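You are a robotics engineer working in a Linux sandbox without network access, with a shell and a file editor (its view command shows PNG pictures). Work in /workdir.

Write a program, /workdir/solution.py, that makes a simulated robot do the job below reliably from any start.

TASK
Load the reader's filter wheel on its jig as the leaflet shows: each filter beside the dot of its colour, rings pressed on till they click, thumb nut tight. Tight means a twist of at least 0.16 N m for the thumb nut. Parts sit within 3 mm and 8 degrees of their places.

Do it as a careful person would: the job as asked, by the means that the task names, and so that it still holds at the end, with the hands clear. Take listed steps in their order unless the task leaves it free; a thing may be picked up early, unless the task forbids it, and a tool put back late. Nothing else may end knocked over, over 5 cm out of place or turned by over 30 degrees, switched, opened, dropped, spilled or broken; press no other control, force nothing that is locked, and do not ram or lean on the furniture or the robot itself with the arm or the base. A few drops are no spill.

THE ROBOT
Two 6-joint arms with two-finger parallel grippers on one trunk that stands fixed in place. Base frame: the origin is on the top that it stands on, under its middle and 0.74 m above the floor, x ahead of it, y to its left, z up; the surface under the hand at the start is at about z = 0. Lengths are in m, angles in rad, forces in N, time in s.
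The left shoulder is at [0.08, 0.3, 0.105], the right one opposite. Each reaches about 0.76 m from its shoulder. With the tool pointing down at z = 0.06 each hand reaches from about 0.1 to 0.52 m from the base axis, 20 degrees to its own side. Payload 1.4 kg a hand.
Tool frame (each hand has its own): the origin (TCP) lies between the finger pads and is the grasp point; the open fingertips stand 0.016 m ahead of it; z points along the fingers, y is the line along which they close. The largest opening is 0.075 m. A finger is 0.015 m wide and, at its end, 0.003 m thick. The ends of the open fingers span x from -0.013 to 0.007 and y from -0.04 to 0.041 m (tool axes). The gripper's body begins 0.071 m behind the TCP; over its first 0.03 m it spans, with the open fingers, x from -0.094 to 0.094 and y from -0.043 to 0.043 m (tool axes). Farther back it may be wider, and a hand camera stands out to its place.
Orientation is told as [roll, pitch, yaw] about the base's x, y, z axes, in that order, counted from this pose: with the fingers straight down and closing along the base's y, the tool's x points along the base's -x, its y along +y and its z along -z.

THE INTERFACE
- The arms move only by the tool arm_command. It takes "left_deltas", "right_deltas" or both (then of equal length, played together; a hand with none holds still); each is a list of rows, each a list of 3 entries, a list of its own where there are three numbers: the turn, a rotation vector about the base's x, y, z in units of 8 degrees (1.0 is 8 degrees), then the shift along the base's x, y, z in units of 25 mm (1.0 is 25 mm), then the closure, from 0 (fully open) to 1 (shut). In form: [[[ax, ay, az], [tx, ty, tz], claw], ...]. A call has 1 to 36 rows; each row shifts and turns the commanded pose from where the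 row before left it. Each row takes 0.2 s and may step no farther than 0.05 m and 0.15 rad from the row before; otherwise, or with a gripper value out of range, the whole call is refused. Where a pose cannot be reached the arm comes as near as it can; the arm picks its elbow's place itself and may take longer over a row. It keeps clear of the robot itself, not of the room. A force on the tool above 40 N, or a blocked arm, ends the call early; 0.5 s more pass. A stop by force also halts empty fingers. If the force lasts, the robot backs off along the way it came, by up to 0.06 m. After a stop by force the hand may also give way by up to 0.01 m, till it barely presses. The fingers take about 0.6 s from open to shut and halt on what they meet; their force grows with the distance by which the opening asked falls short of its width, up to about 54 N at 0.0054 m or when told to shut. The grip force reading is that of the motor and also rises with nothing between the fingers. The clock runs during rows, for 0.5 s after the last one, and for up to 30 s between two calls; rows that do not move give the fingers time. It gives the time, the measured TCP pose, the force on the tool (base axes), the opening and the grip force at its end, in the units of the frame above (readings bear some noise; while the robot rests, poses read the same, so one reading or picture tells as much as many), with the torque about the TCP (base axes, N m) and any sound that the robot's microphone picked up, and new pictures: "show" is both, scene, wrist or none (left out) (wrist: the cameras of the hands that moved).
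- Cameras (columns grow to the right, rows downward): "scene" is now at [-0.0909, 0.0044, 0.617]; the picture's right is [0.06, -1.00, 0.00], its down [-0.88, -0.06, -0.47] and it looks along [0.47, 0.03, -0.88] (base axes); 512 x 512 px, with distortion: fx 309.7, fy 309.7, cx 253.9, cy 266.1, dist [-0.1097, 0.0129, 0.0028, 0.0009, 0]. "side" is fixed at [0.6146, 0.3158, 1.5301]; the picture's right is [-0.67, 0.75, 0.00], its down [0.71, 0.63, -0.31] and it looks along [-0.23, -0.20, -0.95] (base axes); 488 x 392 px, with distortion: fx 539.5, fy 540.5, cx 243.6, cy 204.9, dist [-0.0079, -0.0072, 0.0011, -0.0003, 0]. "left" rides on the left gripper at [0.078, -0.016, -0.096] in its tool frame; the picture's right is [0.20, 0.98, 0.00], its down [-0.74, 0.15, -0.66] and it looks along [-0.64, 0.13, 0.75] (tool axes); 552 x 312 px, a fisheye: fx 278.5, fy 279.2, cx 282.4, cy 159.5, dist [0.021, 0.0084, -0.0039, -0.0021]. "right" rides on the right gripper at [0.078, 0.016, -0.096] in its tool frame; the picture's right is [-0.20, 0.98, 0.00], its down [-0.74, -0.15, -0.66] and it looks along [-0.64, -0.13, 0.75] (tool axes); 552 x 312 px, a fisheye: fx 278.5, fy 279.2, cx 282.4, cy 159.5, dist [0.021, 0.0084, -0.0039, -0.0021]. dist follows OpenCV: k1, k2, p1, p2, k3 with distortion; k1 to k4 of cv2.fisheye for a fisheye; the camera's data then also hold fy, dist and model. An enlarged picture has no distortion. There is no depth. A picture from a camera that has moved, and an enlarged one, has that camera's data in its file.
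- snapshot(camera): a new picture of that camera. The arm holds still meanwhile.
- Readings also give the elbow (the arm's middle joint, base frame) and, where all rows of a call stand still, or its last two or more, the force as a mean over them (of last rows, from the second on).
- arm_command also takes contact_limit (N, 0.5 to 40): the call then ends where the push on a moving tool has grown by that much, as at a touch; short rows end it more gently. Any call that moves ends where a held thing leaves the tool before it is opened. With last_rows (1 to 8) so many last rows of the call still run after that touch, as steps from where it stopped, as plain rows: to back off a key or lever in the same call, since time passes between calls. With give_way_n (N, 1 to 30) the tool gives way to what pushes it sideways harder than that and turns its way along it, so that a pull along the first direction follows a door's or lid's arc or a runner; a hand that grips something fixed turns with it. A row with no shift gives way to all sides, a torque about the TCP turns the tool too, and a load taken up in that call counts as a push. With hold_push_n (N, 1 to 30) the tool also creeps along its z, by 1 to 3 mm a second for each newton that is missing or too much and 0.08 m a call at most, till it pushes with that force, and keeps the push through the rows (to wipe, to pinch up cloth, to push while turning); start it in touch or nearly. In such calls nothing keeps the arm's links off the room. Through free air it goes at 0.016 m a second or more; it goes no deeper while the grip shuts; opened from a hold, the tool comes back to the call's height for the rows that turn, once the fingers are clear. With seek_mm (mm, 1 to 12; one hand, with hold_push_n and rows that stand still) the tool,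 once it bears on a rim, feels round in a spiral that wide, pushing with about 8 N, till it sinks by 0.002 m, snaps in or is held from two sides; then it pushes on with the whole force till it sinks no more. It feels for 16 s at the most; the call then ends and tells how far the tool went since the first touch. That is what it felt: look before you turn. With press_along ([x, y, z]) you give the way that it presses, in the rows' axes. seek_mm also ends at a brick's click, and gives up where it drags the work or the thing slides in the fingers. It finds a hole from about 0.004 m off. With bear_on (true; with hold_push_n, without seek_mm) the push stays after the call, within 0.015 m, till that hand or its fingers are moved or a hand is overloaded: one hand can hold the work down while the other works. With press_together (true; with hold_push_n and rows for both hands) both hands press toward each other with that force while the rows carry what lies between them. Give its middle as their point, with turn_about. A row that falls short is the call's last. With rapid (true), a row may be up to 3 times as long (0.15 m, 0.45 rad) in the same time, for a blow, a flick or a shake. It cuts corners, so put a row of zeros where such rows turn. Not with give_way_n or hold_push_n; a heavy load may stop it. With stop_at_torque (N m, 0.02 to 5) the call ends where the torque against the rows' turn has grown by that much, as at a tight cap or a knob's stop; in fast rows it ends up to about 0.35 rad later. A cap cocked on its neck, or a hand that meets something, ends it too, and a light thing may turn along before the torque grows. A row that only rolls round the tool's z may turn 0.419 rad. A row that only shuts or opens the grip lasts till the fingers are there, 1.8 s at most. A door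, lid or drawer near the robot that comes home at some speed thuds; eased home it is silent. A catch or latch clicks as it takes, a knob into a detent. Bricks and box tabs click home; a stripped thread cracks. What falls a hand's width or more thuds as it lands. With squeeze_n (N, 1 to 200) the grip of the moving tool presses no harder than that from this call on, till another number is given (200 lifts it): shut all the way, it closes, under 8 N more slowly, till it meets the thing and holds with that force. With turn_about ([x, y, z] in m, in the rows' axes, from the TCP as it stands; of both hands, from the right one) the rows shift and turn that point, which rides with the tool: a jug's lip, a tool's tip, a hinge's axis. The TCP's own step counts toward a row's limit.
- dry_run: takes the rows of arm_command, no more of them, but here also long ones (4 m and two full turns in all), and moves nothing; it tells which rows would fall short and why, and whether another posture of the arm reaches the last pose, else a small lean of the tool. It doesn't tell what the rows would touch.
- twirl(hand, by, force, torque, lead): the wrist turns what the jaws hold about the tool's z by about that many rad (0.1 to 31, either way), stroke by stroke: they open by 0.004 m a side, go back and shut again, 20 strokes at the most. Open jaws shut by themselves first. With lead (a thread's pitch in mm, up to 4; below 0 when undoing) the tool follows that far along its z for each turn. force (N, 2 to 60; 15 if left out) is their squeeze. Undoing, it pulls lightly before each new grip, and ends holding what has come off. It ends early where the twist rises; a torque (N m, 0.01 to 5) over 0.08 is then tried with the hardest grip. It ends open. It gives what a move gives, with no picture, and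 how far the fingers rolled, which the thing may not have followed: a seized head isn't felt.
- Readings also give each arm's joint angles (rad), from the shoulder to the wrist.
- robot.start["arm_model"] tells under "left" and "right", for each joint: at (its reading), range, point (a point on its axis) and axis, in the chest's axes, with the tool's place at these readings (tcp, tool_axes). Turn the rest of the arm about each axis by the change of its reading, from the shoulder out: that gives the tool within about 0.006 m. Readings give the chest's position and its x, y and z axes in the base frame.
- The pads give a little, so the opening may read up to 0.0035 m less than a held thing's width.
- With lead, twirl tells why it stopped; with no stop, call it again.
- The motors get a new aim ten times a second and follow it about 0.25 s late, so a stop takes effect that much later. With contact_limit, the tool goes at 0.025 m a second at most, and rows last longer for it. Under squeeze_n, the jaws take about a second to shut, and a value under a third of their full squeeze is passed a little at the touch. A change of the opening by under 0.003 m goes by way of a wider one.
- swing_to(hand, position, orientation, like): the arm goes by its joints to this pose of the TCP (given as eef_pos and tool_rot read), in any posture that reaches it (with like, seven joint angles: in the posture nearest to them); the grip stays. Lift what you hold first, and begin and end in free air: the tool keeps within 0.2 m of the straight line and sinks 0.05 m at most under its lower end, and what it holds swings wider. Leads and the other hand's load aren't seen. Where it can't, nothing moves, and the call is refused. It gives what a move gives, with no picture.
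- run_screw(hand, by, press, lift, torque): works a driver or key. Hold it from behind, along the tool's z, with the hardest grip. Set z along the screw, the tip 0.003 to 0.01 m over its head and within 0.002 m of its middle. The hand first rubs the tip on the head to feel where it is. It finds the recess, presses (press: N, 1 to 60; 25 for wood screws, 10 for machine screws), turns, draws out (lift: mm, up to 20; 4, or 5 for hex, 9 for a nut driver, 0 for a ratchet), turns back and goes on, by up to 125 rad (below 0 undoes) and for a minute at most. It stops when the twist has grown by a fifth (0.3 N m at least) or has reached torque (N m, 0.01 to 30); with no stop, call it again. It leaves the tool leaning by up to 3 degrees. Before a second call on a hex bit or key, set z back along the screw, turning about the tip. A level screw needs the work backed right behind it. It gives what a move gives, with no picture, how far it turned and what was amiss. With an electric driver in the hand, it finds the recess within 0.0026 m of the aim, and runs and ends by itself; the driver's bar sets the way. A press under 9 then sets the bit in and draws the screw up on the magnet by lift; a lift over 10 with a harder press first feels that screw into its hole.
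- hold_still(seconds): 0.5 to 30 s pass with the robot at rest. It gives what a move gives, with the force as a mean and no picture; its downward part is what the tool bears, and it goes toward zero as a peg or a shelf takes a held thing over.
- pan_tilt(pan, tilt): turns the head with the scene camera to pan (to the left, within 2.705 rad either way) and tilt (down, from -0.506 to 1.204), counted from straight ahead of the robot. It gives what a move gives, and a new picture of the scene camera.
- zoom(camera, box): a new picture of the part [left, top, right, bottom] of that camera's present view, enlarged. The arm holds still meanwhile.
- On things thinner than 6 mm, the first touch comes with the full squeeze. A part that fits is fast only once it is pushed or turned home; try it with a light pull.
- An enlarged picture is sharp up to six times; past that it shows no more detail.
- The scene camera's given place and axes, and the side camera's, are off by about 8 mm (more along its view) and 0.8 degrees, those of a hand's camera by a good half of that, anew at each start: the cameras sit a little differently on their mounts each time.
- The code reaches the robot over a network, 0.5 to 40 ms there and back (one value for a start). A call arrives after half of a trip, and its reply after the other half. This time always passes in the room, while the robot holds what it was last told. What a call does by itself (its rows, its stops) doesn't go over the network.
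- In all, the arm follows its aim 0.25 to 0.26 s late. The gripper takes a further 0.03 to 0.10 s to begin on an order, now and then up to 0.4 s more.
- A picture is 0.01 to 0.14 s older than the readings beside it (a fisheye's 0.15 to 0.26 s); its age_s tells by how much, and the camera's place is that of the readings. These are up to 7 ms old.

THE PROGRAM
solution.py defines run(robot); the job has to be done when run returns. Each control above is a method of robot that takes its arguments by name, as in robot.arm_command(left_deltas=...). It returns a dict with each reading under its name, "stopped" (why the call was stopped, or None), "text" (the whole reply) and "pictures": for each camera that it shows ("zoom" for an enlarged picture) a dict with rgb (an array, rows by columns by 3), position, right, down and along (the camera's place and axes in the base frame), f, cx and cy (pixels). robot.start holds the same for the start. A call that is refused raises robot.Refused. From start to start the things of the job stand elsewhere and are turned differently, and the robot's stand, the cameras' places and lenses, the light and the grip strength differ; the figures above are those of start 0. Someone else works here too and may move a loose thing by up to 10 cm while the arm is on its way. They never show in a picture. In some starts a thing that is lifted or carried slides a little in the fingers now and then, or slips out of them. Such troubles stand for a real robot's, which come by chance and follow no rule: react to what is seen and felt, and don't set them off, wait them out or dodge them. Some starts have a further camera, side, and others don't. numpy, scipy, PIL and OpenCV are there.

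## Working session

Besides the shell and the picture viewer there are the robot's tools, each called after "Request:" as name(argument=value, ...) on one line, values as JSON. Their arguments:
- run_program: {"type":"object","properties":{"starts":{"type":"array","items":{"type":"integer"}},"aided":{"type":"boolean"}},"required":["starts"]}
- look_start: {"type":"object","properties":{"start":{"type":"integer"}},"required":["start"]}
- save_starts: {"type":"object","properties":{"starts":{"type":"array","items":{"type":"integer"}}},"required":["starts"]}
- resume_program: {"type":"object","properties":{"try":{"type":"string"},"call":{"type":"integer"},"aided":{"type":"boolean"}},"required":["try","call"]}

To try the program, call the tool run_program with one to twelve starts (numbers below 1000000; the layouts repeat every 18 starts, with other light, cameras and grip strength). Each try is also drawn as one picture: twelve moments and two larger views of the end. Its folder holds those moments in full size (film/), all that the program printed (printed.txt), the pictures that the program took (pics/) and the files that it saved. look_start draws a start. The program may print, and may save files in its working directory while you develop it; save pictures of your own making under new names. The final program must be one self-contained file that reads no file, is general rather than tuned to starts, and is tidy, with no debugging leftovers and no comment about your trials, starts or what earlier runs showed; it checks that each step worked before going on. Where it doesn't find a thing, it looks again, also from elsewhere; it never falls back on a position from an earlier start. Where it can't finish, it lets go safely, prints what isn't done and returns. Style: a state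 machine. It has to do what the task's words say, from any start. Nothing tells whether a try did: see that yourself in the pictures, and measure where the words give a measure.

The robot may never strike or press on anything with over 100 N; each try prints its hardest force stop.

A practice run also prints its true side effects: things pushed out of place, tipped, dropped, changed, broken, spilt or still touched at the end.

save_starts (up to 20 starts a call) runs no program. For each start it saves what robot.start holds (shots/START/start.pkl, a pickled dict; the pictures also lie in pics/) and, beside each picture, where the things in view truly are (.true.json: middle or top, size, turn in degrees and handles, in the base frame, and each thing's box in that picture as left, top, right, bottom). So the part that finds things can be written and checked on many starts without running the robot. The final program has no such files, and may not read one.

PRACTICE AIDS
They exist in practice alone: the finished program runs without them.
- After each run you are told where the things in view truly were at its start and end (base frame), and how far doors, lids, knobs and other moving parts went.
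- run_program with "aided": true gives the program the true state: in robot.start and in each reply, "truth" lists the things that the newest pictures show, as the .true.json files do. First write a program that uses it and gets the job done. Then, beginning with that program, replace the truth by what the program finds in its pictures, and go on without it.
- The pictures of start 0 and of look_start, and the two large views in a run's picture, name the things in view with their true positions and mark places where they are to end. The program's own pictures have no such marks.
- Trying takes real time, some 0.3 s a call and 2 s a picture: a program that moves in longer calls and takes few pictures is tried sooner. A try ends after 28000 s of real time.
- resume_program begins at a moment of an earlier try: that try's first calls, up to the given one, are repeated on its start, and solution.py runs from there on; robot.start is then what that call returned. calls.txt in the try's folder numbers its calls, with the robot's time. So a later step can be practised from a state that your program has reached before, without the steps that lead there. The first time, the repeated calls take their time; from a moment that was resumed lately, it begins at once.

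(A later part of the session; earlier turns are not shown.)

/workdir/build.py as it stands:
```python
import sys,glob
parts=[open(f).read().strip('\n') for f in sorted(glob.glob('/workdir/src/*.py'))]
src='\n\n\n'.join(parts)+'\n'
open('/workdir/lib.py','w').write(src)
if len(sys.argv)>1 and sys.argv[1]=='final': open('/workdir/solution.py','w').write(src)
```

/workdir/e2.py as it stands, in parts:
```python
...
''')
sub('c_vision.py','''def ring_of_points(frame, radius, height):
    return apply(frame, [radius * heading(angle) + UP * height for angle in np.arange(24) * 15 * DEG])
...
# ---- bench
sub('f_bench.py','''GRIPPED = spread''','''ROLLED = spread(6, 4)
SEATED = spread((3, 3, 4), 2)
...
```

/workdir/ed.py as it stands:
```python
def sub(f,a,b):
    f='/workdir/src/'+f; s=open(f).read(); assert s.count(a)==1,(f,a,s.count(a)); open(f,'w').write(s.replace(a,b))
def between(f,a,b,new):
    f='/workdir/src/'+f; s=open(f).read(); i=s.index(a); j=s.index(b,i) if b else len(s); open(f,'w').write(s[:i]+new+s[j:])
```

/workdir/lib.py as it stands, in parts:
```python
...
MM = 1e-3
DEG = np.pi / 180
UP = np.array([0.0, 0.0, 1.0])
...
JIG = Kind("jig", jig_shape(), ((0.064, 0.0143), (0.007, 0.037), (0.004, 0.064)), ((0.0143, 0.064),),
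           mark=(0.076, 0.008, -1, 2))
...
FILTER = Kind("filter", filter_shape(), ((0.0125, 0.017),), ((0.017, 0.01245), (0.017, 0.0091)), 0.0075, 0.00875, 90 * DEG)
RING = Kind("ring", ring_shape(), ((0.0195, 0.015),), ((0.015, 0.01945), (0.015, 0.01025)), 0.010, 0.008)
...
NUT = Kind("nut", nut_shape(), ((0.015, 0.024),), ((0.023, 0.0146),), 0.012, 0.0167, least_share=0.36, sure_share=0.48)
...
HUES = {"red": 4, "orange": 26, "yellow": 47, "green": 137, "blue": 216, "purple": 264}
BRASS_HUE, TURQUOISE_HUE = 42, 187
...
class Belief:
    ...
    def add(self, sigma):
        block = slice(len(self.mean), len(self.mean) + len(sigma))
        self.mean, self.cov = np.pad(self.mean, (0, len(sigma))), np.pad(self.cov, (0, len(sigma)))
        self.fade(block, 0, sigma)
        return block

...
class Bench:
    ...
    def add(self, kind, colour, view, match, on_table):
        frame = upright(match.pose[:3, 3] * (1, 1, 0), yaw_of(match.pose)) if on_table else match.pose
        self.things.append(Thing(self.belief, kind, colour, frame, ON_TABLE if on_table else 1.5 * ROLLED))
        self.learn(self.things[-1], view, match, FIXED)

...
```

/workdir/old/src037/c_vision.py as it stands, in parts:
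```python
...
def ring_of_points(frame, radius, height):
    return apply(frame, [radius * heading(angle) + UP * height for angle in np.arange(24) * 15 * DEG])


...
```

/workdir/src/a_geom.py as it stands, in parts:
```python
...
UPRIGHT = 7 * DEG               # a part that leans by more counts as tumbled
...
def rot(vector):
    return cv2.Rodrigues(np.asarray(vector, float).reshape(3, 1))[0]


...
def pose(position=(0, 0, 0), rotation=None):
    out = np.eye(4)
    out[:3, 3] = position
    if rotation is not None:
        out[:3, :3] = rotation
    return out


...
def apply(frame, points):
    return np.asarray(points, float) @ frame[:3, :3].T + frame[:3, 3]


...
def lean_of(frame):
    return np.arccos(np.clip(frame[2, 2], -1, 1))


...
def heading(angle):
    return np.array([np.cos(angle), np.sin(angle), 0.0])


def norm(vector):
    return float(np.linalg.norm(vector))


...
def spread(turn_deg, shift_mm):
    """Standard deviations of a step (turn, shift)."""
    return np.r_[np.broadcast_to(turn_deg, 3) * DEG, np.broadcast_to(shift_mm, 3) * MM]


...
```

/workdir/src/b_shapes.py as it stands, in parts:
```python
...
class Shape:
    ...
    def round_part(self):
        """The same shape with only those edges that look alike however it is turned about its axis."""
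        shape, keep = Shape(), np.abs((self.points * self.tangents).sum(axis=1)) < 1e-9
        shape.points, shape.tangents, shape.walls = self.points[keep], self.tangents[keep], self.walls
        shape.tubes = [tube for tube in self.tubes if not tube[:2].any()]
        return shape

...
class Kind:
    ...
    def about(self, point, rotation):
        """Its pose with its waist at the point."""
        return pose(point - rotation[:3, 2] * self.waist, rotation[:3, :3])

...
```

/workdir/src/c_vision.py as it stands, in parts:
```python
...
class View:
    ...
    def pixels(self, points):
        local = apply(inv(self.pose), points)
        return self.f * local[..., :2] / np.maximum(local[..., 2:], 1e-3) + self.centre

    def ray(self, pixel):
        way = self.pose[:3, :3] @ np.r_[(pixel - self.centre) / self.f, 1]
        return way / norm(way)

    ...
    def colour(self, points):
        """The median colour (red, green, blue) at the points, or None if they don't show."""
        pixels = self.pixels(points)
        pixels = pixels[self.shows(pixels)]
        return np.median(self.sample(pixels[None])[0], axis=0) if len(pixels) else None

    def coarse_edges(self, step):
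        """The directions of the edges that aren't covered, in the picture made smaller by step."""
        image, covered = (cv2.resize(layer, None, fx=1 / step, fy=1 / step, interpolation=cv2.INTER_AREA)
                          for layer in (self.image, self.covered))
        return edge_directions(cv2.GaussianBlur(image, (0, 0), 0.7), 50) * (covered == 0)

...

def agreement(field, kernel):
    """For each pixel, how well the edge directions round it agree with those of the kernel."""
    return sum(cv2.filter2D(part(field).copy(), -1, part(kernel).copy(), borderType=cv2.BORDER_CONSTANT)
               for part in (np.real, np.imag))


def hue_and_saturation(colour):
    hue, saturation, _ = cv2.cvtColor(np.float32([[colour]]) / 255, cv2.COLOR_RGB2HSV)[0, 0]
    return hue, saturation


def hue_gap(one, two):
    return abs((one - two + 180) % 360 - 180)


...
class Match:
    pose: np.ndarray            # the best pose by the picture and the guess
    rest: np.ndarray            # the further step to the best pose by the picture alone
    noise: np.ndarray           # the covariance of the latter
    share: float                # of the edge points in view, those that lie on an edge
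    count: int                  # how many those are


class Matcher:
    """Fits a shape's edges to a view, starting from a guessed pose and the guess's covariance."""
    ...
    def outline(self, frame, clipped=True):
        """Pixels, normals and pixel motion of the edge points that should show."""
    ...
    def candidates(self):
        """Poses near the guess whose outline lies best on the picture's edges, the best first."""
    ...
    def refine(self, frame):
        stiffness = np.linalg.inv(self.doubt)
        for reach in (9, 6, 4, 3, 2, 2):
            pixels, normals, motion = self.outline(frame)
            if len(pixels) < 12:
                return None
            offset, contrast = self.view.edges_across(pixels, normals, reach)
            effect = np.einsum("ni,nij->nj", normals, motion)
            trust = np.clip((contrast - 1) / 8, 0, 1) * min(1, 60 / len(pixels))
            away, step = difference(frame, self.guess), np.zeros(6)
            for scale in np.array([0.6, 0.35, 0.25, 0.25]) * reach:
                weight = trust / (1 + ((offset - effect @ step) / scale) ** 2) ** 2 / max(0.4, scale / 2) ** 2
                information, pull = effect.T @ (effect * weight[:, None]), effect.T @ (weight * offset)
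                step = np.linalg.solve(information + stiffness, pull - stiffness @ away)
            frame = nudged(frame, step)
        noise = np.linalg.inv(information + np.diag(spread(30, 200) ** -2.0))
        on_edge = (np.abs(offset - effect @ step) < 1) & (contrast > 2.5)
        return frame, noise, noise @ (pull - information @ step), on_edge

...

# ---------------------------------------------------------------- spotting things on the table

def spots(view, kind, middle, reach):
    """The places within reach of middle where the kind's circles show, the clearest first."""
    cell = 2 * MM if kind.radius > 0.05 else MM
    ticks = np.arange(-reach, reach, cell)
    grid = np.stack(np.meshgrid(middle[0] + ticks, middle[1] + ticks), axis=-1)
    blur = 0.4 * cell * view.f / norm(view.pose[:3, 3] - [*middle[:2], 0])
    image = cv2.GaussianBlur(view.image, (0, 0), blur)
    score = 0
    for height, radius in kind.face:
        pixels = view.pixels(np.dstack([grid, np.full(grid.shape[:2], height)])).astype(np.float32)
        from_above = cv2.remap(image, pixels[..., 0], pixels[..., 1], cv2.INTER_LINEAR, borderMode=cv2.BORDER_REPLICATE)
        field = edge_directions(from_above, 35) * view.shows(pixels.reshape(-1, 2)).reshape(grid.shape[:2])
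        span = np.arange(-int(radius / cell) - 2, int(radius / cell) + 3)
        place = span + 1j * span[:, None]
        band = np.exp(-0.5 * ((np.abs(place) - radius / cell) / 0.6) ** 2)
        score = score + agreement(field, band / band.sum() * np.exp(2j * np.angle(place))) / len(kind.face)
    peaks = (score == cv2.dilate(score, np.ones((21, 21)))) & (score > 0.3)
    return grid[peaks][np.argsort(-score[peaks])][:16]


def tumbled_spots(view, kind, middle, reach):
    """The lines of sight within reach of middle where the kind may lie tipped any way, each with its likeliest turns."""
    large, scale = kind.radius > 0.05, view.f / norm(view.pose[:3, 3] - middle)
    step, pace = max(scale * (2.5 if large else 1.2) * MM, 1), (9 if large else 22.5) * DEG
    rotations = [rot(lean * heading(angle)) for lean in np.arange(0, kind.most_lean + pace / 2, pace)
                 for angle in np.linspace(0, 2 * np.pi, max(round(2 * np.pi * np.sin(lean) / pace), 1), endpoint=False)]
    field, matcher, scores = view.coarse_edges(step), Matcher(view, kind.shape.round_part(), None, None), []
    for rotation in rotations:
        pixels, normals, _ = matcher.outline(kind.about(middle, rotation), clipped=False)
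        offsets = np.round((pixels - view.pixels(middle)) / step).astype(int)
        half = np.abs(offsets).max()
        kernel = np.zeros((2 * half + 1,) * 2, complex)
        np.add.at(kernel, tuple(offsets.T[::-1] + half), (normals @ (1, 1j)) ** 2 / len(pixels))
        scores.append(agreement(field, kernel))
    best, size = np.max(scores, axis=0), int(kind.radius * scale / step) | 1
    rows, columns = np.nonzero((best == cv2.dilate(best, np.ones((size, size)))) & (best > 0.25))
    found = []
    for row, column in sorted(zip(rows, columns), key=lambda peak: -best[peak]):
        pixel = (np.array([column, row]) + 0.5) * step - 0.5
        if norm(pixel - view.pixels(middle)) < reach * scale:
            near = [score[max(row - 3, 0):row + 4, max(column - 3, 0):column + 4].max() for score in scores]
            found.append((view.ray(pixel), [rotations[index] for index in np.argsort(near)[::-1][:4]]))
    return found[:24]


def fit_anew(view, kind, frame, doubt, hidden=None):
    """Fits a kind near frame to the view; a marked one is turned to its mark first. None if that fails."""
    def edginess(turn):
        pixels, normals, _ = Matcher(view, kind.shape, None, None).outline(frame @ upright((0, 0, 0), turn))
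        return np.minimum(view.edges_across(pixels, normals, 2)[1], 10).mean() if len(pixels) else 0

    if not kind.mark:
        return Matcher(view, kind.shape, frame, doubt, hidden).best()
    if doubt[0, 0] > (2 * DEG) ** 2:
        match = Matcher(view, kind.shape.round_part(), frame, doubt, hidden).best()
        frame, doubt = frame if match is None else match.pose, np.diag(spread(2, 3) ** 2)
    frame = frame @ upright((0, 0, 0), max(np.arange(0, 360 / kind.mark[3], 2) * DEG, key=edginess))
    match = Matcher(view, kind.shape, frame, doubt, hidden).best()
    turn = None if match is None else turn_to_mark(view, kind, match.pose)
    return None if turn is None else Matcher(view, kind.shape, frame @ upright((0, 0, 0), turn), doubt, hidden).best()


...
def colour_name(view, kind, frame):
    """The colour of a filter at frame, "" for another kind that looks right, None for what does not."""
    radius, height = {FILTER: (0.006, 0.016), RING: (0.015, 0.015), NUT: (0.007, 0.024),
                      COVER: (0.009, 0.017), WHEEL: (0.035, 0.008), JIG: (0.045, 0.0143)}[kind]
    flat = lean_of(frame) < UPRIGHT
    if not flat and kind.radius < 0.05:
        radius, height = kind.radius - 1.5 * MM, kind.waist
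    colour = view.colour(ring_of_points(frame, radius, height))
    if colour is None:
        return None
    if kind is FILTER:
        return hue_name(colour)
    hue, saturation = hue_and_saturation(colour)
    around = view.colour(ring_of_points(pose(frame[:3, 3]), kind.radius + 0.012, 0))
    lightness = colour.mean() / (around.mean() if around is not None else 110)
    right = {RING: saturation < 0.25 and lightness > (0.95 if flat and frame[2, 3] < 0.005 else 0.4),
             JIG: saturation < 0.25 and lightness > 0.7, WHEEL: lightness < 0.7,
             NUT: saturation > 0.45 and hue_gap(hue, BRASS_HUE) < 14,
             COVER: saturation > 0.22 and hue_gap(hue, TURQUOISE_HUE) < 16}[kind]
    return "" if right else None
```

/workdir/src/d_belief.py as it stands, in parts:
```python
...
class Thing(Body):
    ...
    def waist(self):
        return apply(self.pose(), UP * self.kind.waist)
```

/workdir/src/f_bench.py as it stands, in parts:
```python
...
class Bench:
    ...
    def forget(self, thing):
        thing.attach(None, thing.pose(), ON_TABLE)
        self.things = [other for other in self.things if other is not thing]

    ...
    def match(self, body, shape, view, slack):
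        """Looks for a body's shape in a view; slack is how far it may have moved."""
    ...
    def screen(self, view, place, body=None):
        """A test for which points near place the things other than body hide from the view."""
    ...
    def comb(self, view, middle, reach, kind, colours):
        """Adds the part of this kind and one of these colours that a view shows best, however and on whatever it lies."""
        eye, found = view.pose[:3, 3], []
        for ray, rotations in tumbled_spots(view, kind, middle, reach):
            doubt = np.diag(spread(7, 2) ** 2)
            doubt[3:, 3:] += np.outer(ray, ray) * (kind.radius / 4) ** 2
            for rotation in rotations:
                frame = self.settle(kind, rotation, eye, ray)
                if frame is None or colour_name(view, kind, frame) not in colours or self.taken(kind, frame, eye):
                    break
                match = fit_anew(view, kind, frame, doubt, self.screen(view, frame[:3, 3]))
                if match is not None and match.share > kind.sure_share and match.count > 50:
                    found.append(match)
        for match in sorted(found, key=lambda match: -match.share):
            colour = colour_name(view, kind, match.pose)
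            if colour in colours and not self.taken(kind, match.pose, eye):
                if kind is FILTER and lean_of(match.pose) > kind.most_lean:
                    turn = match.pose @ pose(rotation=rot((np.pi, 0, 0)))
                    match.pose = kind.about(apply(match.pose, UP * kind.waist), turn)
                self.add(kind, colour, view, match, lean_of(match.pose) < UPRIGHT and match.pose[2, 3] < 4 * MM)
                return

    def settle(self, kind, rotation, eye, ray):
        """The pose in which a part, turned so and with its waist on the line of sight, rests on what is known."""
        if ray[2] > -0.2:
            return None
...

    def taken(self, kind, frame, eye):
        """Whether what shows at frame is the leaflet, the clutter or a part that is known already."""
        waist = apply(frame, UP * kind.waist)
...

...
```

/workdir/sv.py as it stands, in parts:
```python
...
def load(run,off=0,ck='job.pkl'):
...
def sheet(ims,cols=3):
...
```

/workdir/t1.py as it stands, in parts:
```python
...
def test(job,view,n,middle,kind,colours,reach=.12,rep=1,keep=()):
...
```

View /workdir/tmp/a.png

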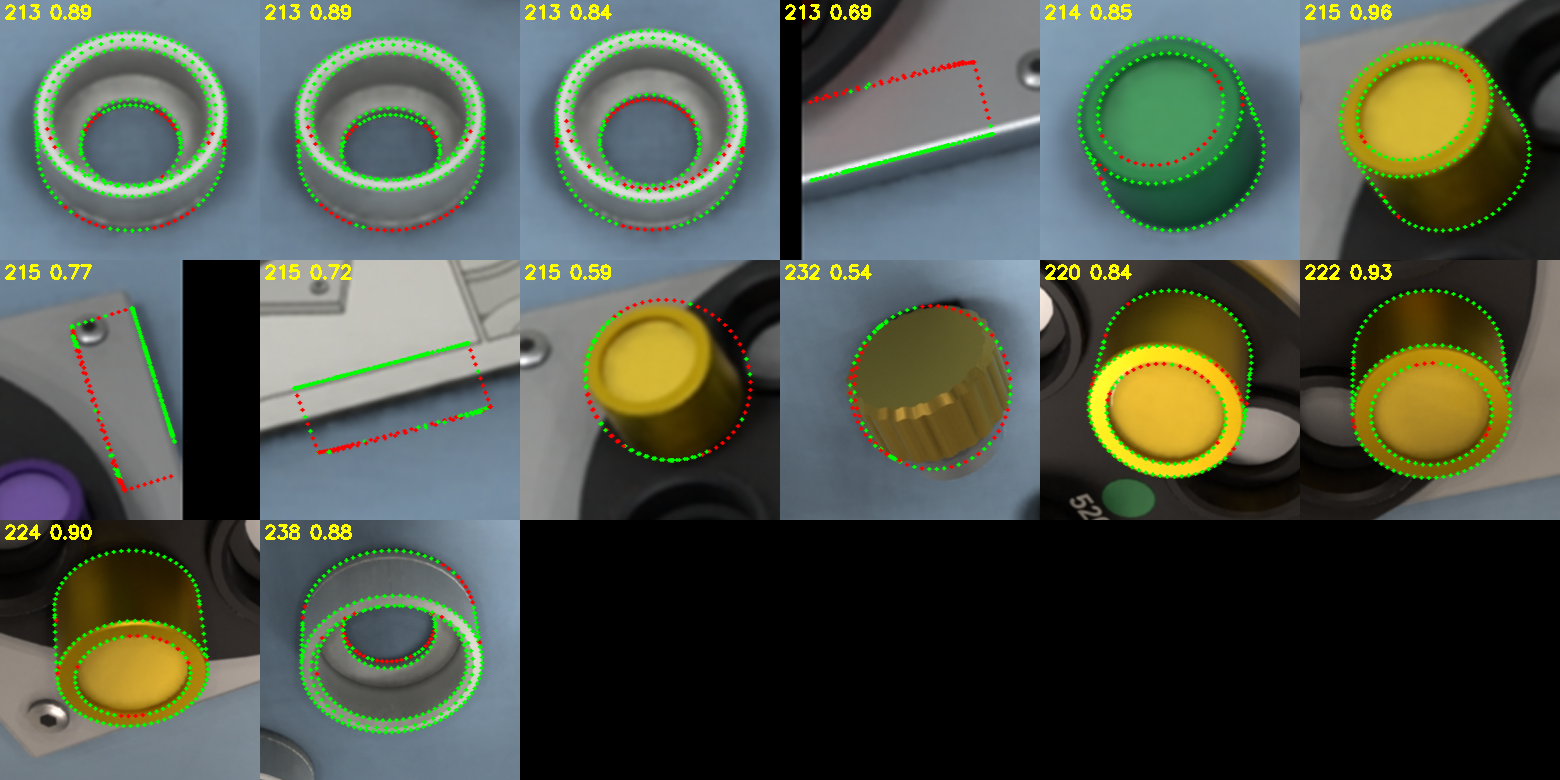

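```bash
cd /workdir && cat > e3.py <<'E'
from ed import *
sub('c_vision.py','''    share: float                # of the edge points in view, those that lie on an edge
    count: int                  # how many those are
''','''    share: float                # how much of the outline in view lies on an edge
    count: float                # how many points those are; points that crowd together in the picture count as one
''')
between('c_vision.py','        on_edge = (np.abs(offset - effect @ step) < 1)','# ---------------------------------------------------------------- spotting','''        weight = spacing(pixels, MM * self.view.scale(frame[:3, 3]))
        count = weight @ ((np.abs(offset - effect @ step) < 1) & (contrast > 2.5))
        return Match(frame, noise @ (pull - information @ step), noise, count / weight.sum(), count)

    def best(self):
        return max(filter(None, map(self.refine, self.candidates())), key=lambda match: match.share, default=None)


''')
sub('c_vision.py','''def agreement(field''','''def spacing(pixels, span):
    """A weight for each point of an outline: 1 where it stands alone, less where others lie within span."""
    return 1 / np.maximum(1 - np.linalg.norm(pixels - pixels[:, None], axis=-1) / span, 0).sum(axis=1)


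def agreement(field''')
sub('c_vision.py','''    def ray(self, pixel):''','''    def scale(self, point):
        """Pixels to the metre at the point."""
        return self.f / norm(self.pose[:3, 3] - point)

    def ray(self, pixel):''')
sub('c_vision.py','blur = 0.4 * cell * view.f / norm(view.pose[:3, 3] - [*middle[:2], 0])','blur = 0.4 * cell * view.scale(middle)')
sub('c_vision.py','view.f / norm(view.pose[:3, 3] - middle)\n','view.scale(middle)\n')
sub('c_vision.py','''        np.add.at(kernel, tuple(offsets.T[::-1] + half), (normals @ (1, 1j)) ** 2 / len(pixels))
''','''        weight = spacing(pixels, 1.3 * step)
        np.add.at(kernel, tuple(offsets.T[::-1] + half), (normals @ (1, 1j)) ** 2 * weight / weight.sum())
''')
E
python3 e3.py && python3 build.py && cat > t2.py <<'E'
from sv import *
hooks.log=lambda *a:None
job,view=load('035_6',211); b=job.bench
b.things=[t for t in b.things if t.kind is JIG or t.parent is not None]
for n,mid,reach in ((214,(.18,.02,.01),.12),(232,(.152,-.005,.015),.03),(234,(.152,-.005,.015),.03),(236,(.152,-.005,.015),.03)):
    v=view(n); v.pose=v.camera.pose(); eye=v.pose[:3,3]; print(n,v.scale(np.array(mid))*1e-3)
    for ray,rots in tumbled_spots(v,NUT,np.array(mid),reach)[:5]:
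        for R in rots:
            f=b.settle(NUT,R,eye,ray)
            if f is None: print('  nosettle'); continue
            if norm(f[:2,3]-(.15,-.007))>.035: break
            c=v.colour(ring_of_points(f,.0135,NUT.waist)); d=np.diag(spread(7,2)**2); d[3:,3:]+=np.outer(ray,ray)*(NUT.radius/4)**2
            m=fit_anew(v,NUT,f,d); az=lambda f:'lean %.0f az %.0f'%(lean_of(f)/DEG,np.arctan2(f[1,2],f[0,2])/DEG)
            print('  ',apply(f,UP*NUT.waist)*1e3,az(f),np.round(hue_and_saturation(c),2),colour_name(v,NUT,f),b.taken(NUT,f,eye),'->',az(m.pose),'%.2f %.0f'%(m.share,m.count))
        print('  -')
E
python3 t2.py
```

```text
214 2.1480463225256776
  -
   [144.35  -8.02  21.  ] lean 23 az -150 [57.82  0.31] None False -> lean 20 az -166 0.46 34
   [144.35  -8.02  21.  ] lean 23 az 150 [60.36  0.33] None False -> lean 19 az 166 0.55 47
   [146.32  -7.91  16.  ] lean 0 az 0 [62.18  0.3 ] None False -> lean 10 az 162 0.48 45
   [144.35  -8.02  21.  ] lean 23 az -90 [52.59  0.38] None False -> lean 16 az -109 0.54 53
  -
  -
  -
  -
232 6.3896593085146876
   [143.5   -8.55  22.  ] lean 45 az 172 [44.88  0.59]  False -> lean 42 az 168 0.45 35
   [143.5   -8.55  22.  ] lean 45 az -155 [45.01  0.59]  False -> lean 40 az -164 0.43 35
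   [144.38  -8.53  21.  ] lean 23 az -150 [42.67  0.6 ]  False -> lean 28 az -151 0.42 40
   [144.38  -8.53  21.  ] lean 23 az 150 [45.14  0.61]  False -> lean 25 az 151 0.41 39
  -
234 6.374262170246118
   [147.9  -12.36  22.  ] lean 45 az -123 [52.38  0.35] None False -> lean 44 az -111 0.42 29
   [148.71 -10.81  20.  ] lean 68 az -138 [53.12  0.45]  False -> lean 64 az -143 0.42 43
   [147.9  -12.36  22.  ] lean 45 az -90 [47.81  0.33] None False -> lean 42 az -95 0.39 34
   [148.3  -11.59  21.  ] lean 23 az -150 [55.14  0.38] None False -> lean 25 az -137 0.44 41
  -
   [173.81 -21.41  22.  ] lean 45 az -90 [207.27   0.23] None False -> lean 51 az -93 0.22 18
   [173.81 -21.41  22.  ] lean 45 az -123 [206.7    0.23] None False -> lean 41 az -125 0.28 15
   [174.42 -20.71  21.  ] lean 23 az -90 [208.54   0.24] None False -> lean 29 az -88 0.18 15
   [173.81 -21.41  22.  ] lean 45 az -57 [206.94   0.24] None False -> lean 45 az -61 0.18 20
  -
236 6.286666396772695
   [153.85 -13.07  22.  ] lean 45 az -25 [92.17  0.08] None False -> lean 45 az -33 0.36 29
   [153.85 -13.07  22.  ] lean 45 az -57 [65.07  0.27] None False -> lean 45 az -53 0.31 22
   [153.22 -12.47  21.  ] lean 23 az -30 [69.88  0.33] None False -> lean 30 az -33 0.42 37
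   [153.85 -13.07  22.  ] lean 45 az -90 [55.66  0.39] None False -> lean 37 az -94 0.34 36
  -
   [130.9  -11.77  14.  ] lean 90 az -158 [199.42   0.19] None False -> lean 87 az -142 0.27 33
   [135.49 -15.19  20.  ] lean 68 az -162 [207.24   0.22] None False -> lean 76 az -151 0.30 33
   [132.43 -12.91  16.  ] lean 112 az 6 [209.66   0.21] None False -> lean 123 az 11 0.16 17
   [137.02 -16.33  22.  ] lean 45 az -123 [205.22   0.18] None False -> lean 33 az -69 0.30 28
  -
```

```bash
cd /workdir && cat > t3.py <<'E'
from sv import *
def crop(v,p,half=.03,size=390):
    c=v.pixels(np.array(p)); s=size/2/(half*v.scale(np.array(p))); im=np.clip(v.image[:,:,::-1]*1.2,0,255).astype(np.uint8)
    return cv2.warpAffine(im,np.float32([[s,0,size/2-s*c[0]],[0,s,size/2-s*c[1]]]),(size,size),flags=cv2.INTER_CUBIC)
if __name__=='__main__':
    ims=[]
    job,view=load('035_6',211); ims.append(crop(view(214),(.15,-.007,.015)))
    job,view=load('033_6',122,'ck210.pkl')
    for n in (212,213,214): ims.append(cv2.resize(np.clip(view(n).image[:,:,::-1]*1.2,0,255).astype(np.uint8),(390,390))); v=view(n); r=v.ray(v.size/2); e=v.pose[:3,3]; print(n,e-r*e[2]/r[2],v.scale(e-r*e[2]/r[2]))
    job,view=load('032_6',0)
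    for n in (330,335,350): ims.append(crop(view(n),(.454,.155,.012)))
    sheet(ims,4)
E
python3 t3.py
```

```text
212 [ 0.22 -0.04  0.  ] 2311.59225059657
213 [0.27 0.14 0.  ] 2078.5235924010885
214 [0.41 0.02 0.  ] 1941.450298668604
```

View /workdir/tmp/a.png

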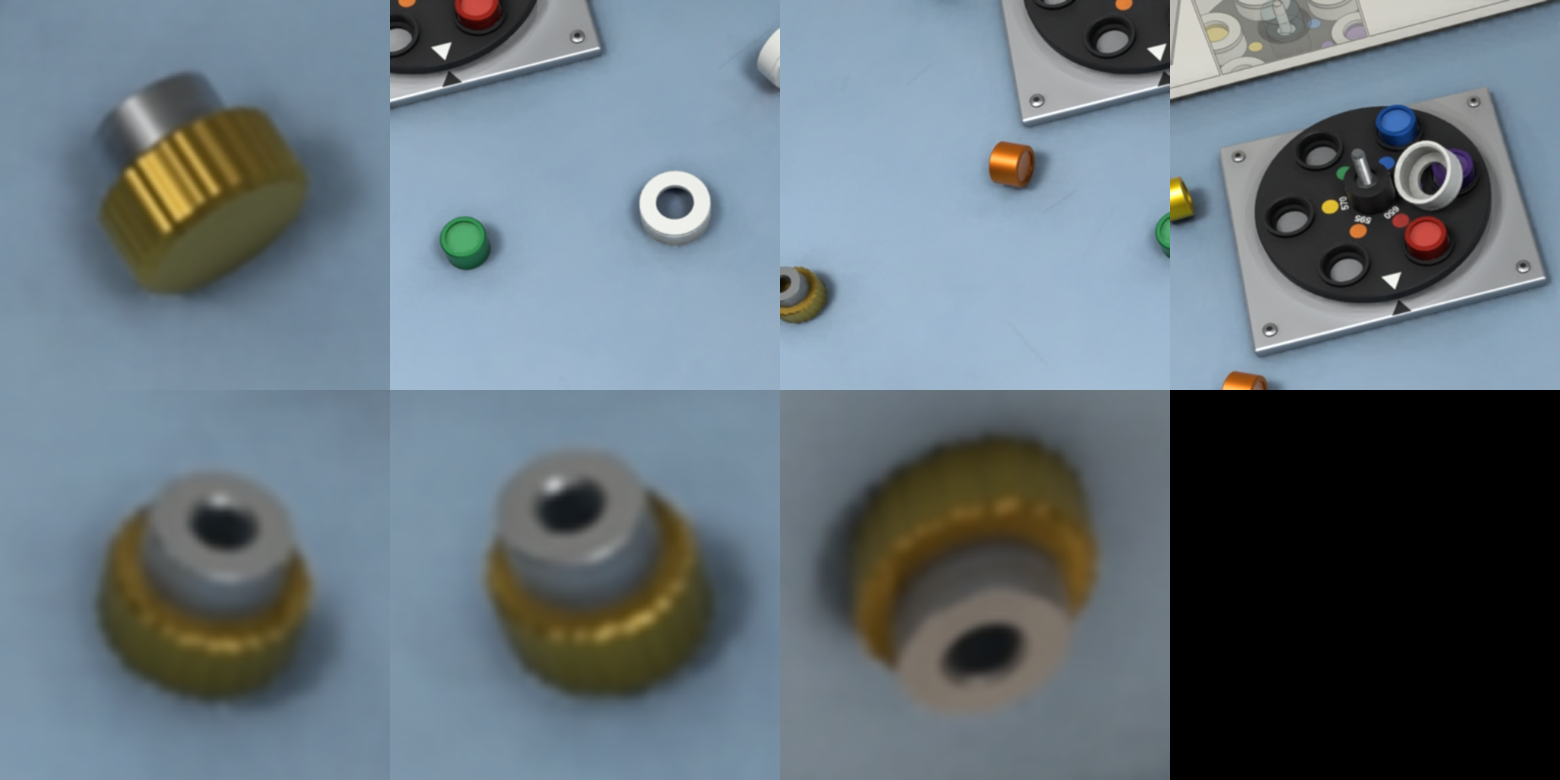

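```bash
cd /workdir && cat > e4.py <<'E'
from ed import *
between('c_vision.py','def tumbled_spots(','def fit_anew','''def tumbled_spots(view, kind, middle, reach):
    """The places within reach of middle where the kind may lie tipped any way: for each, likely lines of sight and turns."""
    large, scale = kind.radius > 0.05, view.scale(middle)
    step, pace = max(scale * (2.5 if large else 1.2) * MM, 1), (9 if large else 22.5) * DEG
    rotations = [rot(lean * heading(angle)) for lean in np.arange(0, kind.most_lean + pace / 2, pace)
                 for angle in np.linspace(0, 2 * np.pi, max(round(2 * np.pi * np.sin(lean) / pace), 1), endpoint=False)]
    field, matcher, scores = view.coarse_edges(step), Matcher(view, kind.shape.round_part(), None, None), []
    for rotation in rotations:
        pixels, normals, _ = matcher.outline(kind.about(middle, rotation), clipped=False)
        offsets, weight = np.round((pixels - view.pixels(middle)) / step).astype(int), spacing(pixels, 1.3 * step)
        half = np.abs(offsets).max()
        kernel = np.zeros((2 * half + 1,) * 2, complex)
        np.add.at(kernel, tuple(offsets.T[::-1] + half), (normals @ (1, 1j)) ** 2 * weight / np.sqrt(weight.sum()))
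        scores.append(agreement(field, kernel))
    scores, span = np.array(scores), int(kind.radius * scale / step / 2)
    best, grid = scores.max(axis=0), (np.stack(np.indices(field.shape)[::-1], axis=-1) + 0.5) * step - 0.5
    peaks = (best == cv2.dilate(best, np.ones((2 * span + 1,) * 2))) & (best > 2.5)
    peaks &= np.linalg.norm(grid - view.pixels(middle), axis=-1) < reach * scale
    for peak in grid[peaks][np.argsort(-best[peaks])][:16]:
        near = np.linalg.norm(grid - peak, axis=-1) <= span * step
        yield [(view.ray(grid[near][scores[index, near].argmax()]), rotations[index])
               for index in np.argsort(-scores[:, near].max(axis=1))[:8]]


''')
sub('c_vision.py','''    flat = lean_of(frame) < UPRIGHT
    if not flat and kind.radius < 0.05:
        radius, height = kind.radius - 1.5 * MM, kind.waist
    colour = view.colour(ring_of_points(frame, radius, height))
''','''    points, flat = ring_of_points(frame, radius, height), lean_of(frame) < UPRIGHT
    if not flat and kind.radius < 0.05:
        points = ring_of_points(frame, kind.radius - 2 * MM, kind.waist)
        points = points[np.argsort(np.linalg.norm(points - view.pose[:3, 3], axis=1))[:10]]
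    colour = view.colour(points)
''')
sub('c_vision.py','NUT: saturation > 0.45 and hue_gap(hue, BRASS_HUE) < 14,','NUT: saturation > (0.45 if flat else 0.3) and hue_gap(hue, BRASS_HUE) < (14 if flat else 28),')
between('f_bench.py','        for ray, rotations in tumbled_spots','            colour = colour_name(view, kind, match.pose)\n            if colour in colours','''        for guesses in tumbled_spots(view, kind, middle, reach):
            for rank, (ray, rotation) in enumerate(guesses):
                frame = self.settle(kind, rotation, eye, ray)
                if frame is None or colour_name(view, kind, frame) not in colours or self.taken(kind, frame, eye):
                    continue
                doubt = np.diag(spread(7, 2) ** 2)
                doubt[3:, 3:] += np.outer(ray, ray) * (kind.radius / 4) ** 2
                match = fit_anew(view, kind, frame, doubt, self.screen(view, frame[:3, 3]))
                if match is not None and match.share > kind.sure_share and match.count > 40:
                    found.append(match)
                elif rank > 1 and (match is None or match.share < kind.least_share - 0.05):
                    break
        for match in sorted(found, key=lambda match: -match.count * (1 - 0.35 / match.share)):
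''')
E
python3 e4.py && python3 build.py && cat > t4.py <<'E'
from t1 import *
ims=[]; C=list(HUES)
job,view=load('035_6',211)
ims+=test(job,view,213,(.26,-.12,.01),RING,[''],rep=5)
ims+=test(job,view,214,(.18,.02,.01),NUT,[''],rep=2)
ims+=test(job,view,215,(.4,.05,.02),FILTER,['yellow'],rep=2)
ims+=test(job,view,215,(.4,.05,.02),RING,[''],rep=2)
for n in (232,234,236): ims+=test(job,view,n,(.152,-.005,.015),NUT,[''],.03)
job,view=load('033_6',122,'ck210.pkl')
ims+=test(job,view,213,(.27,.14,.01),FILTER,['orange'],rep=2)
ims+=test(job,view,214,(.41,.02,.01),RING,[''],rep=2)
ims+=test(job,view,212,(.22,-.04,.01),RING,[''],rep=2)
job,view=load('032_6',0)
for n in (330,335,350): ims+=test(job,view,n,(.454,.155,.012),NUT,[''],.1,rep=2)
job,view=load('037_12',0,'ck210.pkl'); y=[t for t in job.bench.things if t.colour=='yellow'][0]; p=y.waist(); job.bench.forget(y)
for n in (208,210,281): ims+=test(job,view,n,p,FILTER,['yellow'],.05)
sheet(ims,6)
E
python3 t4.py
```

```text
213 ring share 0.90 n 253 [ 247.91 -119.52    7.96] lean 180 az -167 11.3s
213 ring share 0.88 n 244 [ 344.79 -141.26    8.17] lean 180 az 89 9.7s
213 ring share 0.85 n 244 [ 183.41 -119.27    6.69] lean 180 az -5 7.7s
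213 ring share 0.74 n 81 [ 396.12 -184.3    10.42] lean 172 az -11 7.6s
213 ring none 7.5s
214 nut share 0.85 n 107 [147.    -8.35  18.72] lean 88 az -162 0.9s
214 nut none 0.7s
215 yellow filter share 0.96 n 152 [418.96  68.48  34.71] lean 8 az 121 1.8s
215 filter none 1.1s
215 ring none 12.8s
232 nut share 0.60 n 76 [148.2   -8.41  16.25] lean 90 az -162 1.5s
234 nut share 0.65 n 82 [148.64  -9.12  17.23] lean 89 az -162 0.6s
236 nut share 0.69 n 98 [147.32  -7.49  16.16] lean 91 az -163 0.9s
213 orange filter share 0.87 n 120 [280.01 117.41  12.  ] lean 90 az -117 2.0s
213 filter none 1.0s
214 ring share 0.93 n 262 [380.38 -17.83  40.59] lean 152 az -63 12.9s
214 ring none 13.3s
212 ring share 0.95 n 183 [196.   -84.11   8.  ] lean 0 az -13 9.0s
212 ring share 0.63 n 48 [311.18  37.58  11.86] lean 56 az -1 8.7s
330 nut share 0.93 n 143 [455.16 153.68   8.87] lean 180 az -13 3.3s
330 nut none 2.1s
335 nut share 0.94 n 150 [456.02 153.72   8.97] lean 179 az 39 3.1s
335 nut none 2.2s
350 nut share 0.87 n 140 [455.43 154.84   5.93] lean 179 az 168 4.1s
350 nut none 3.6s
208 yellow filter share 0.96 n 139 [385.86  69.5   29.63] lean 28 az 153 2.0s
210 yellow filter share 0.96 n 137 [386.14  69.15  29.89] lean 28 az 153 1.7s
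281 filter none 2.6s
```

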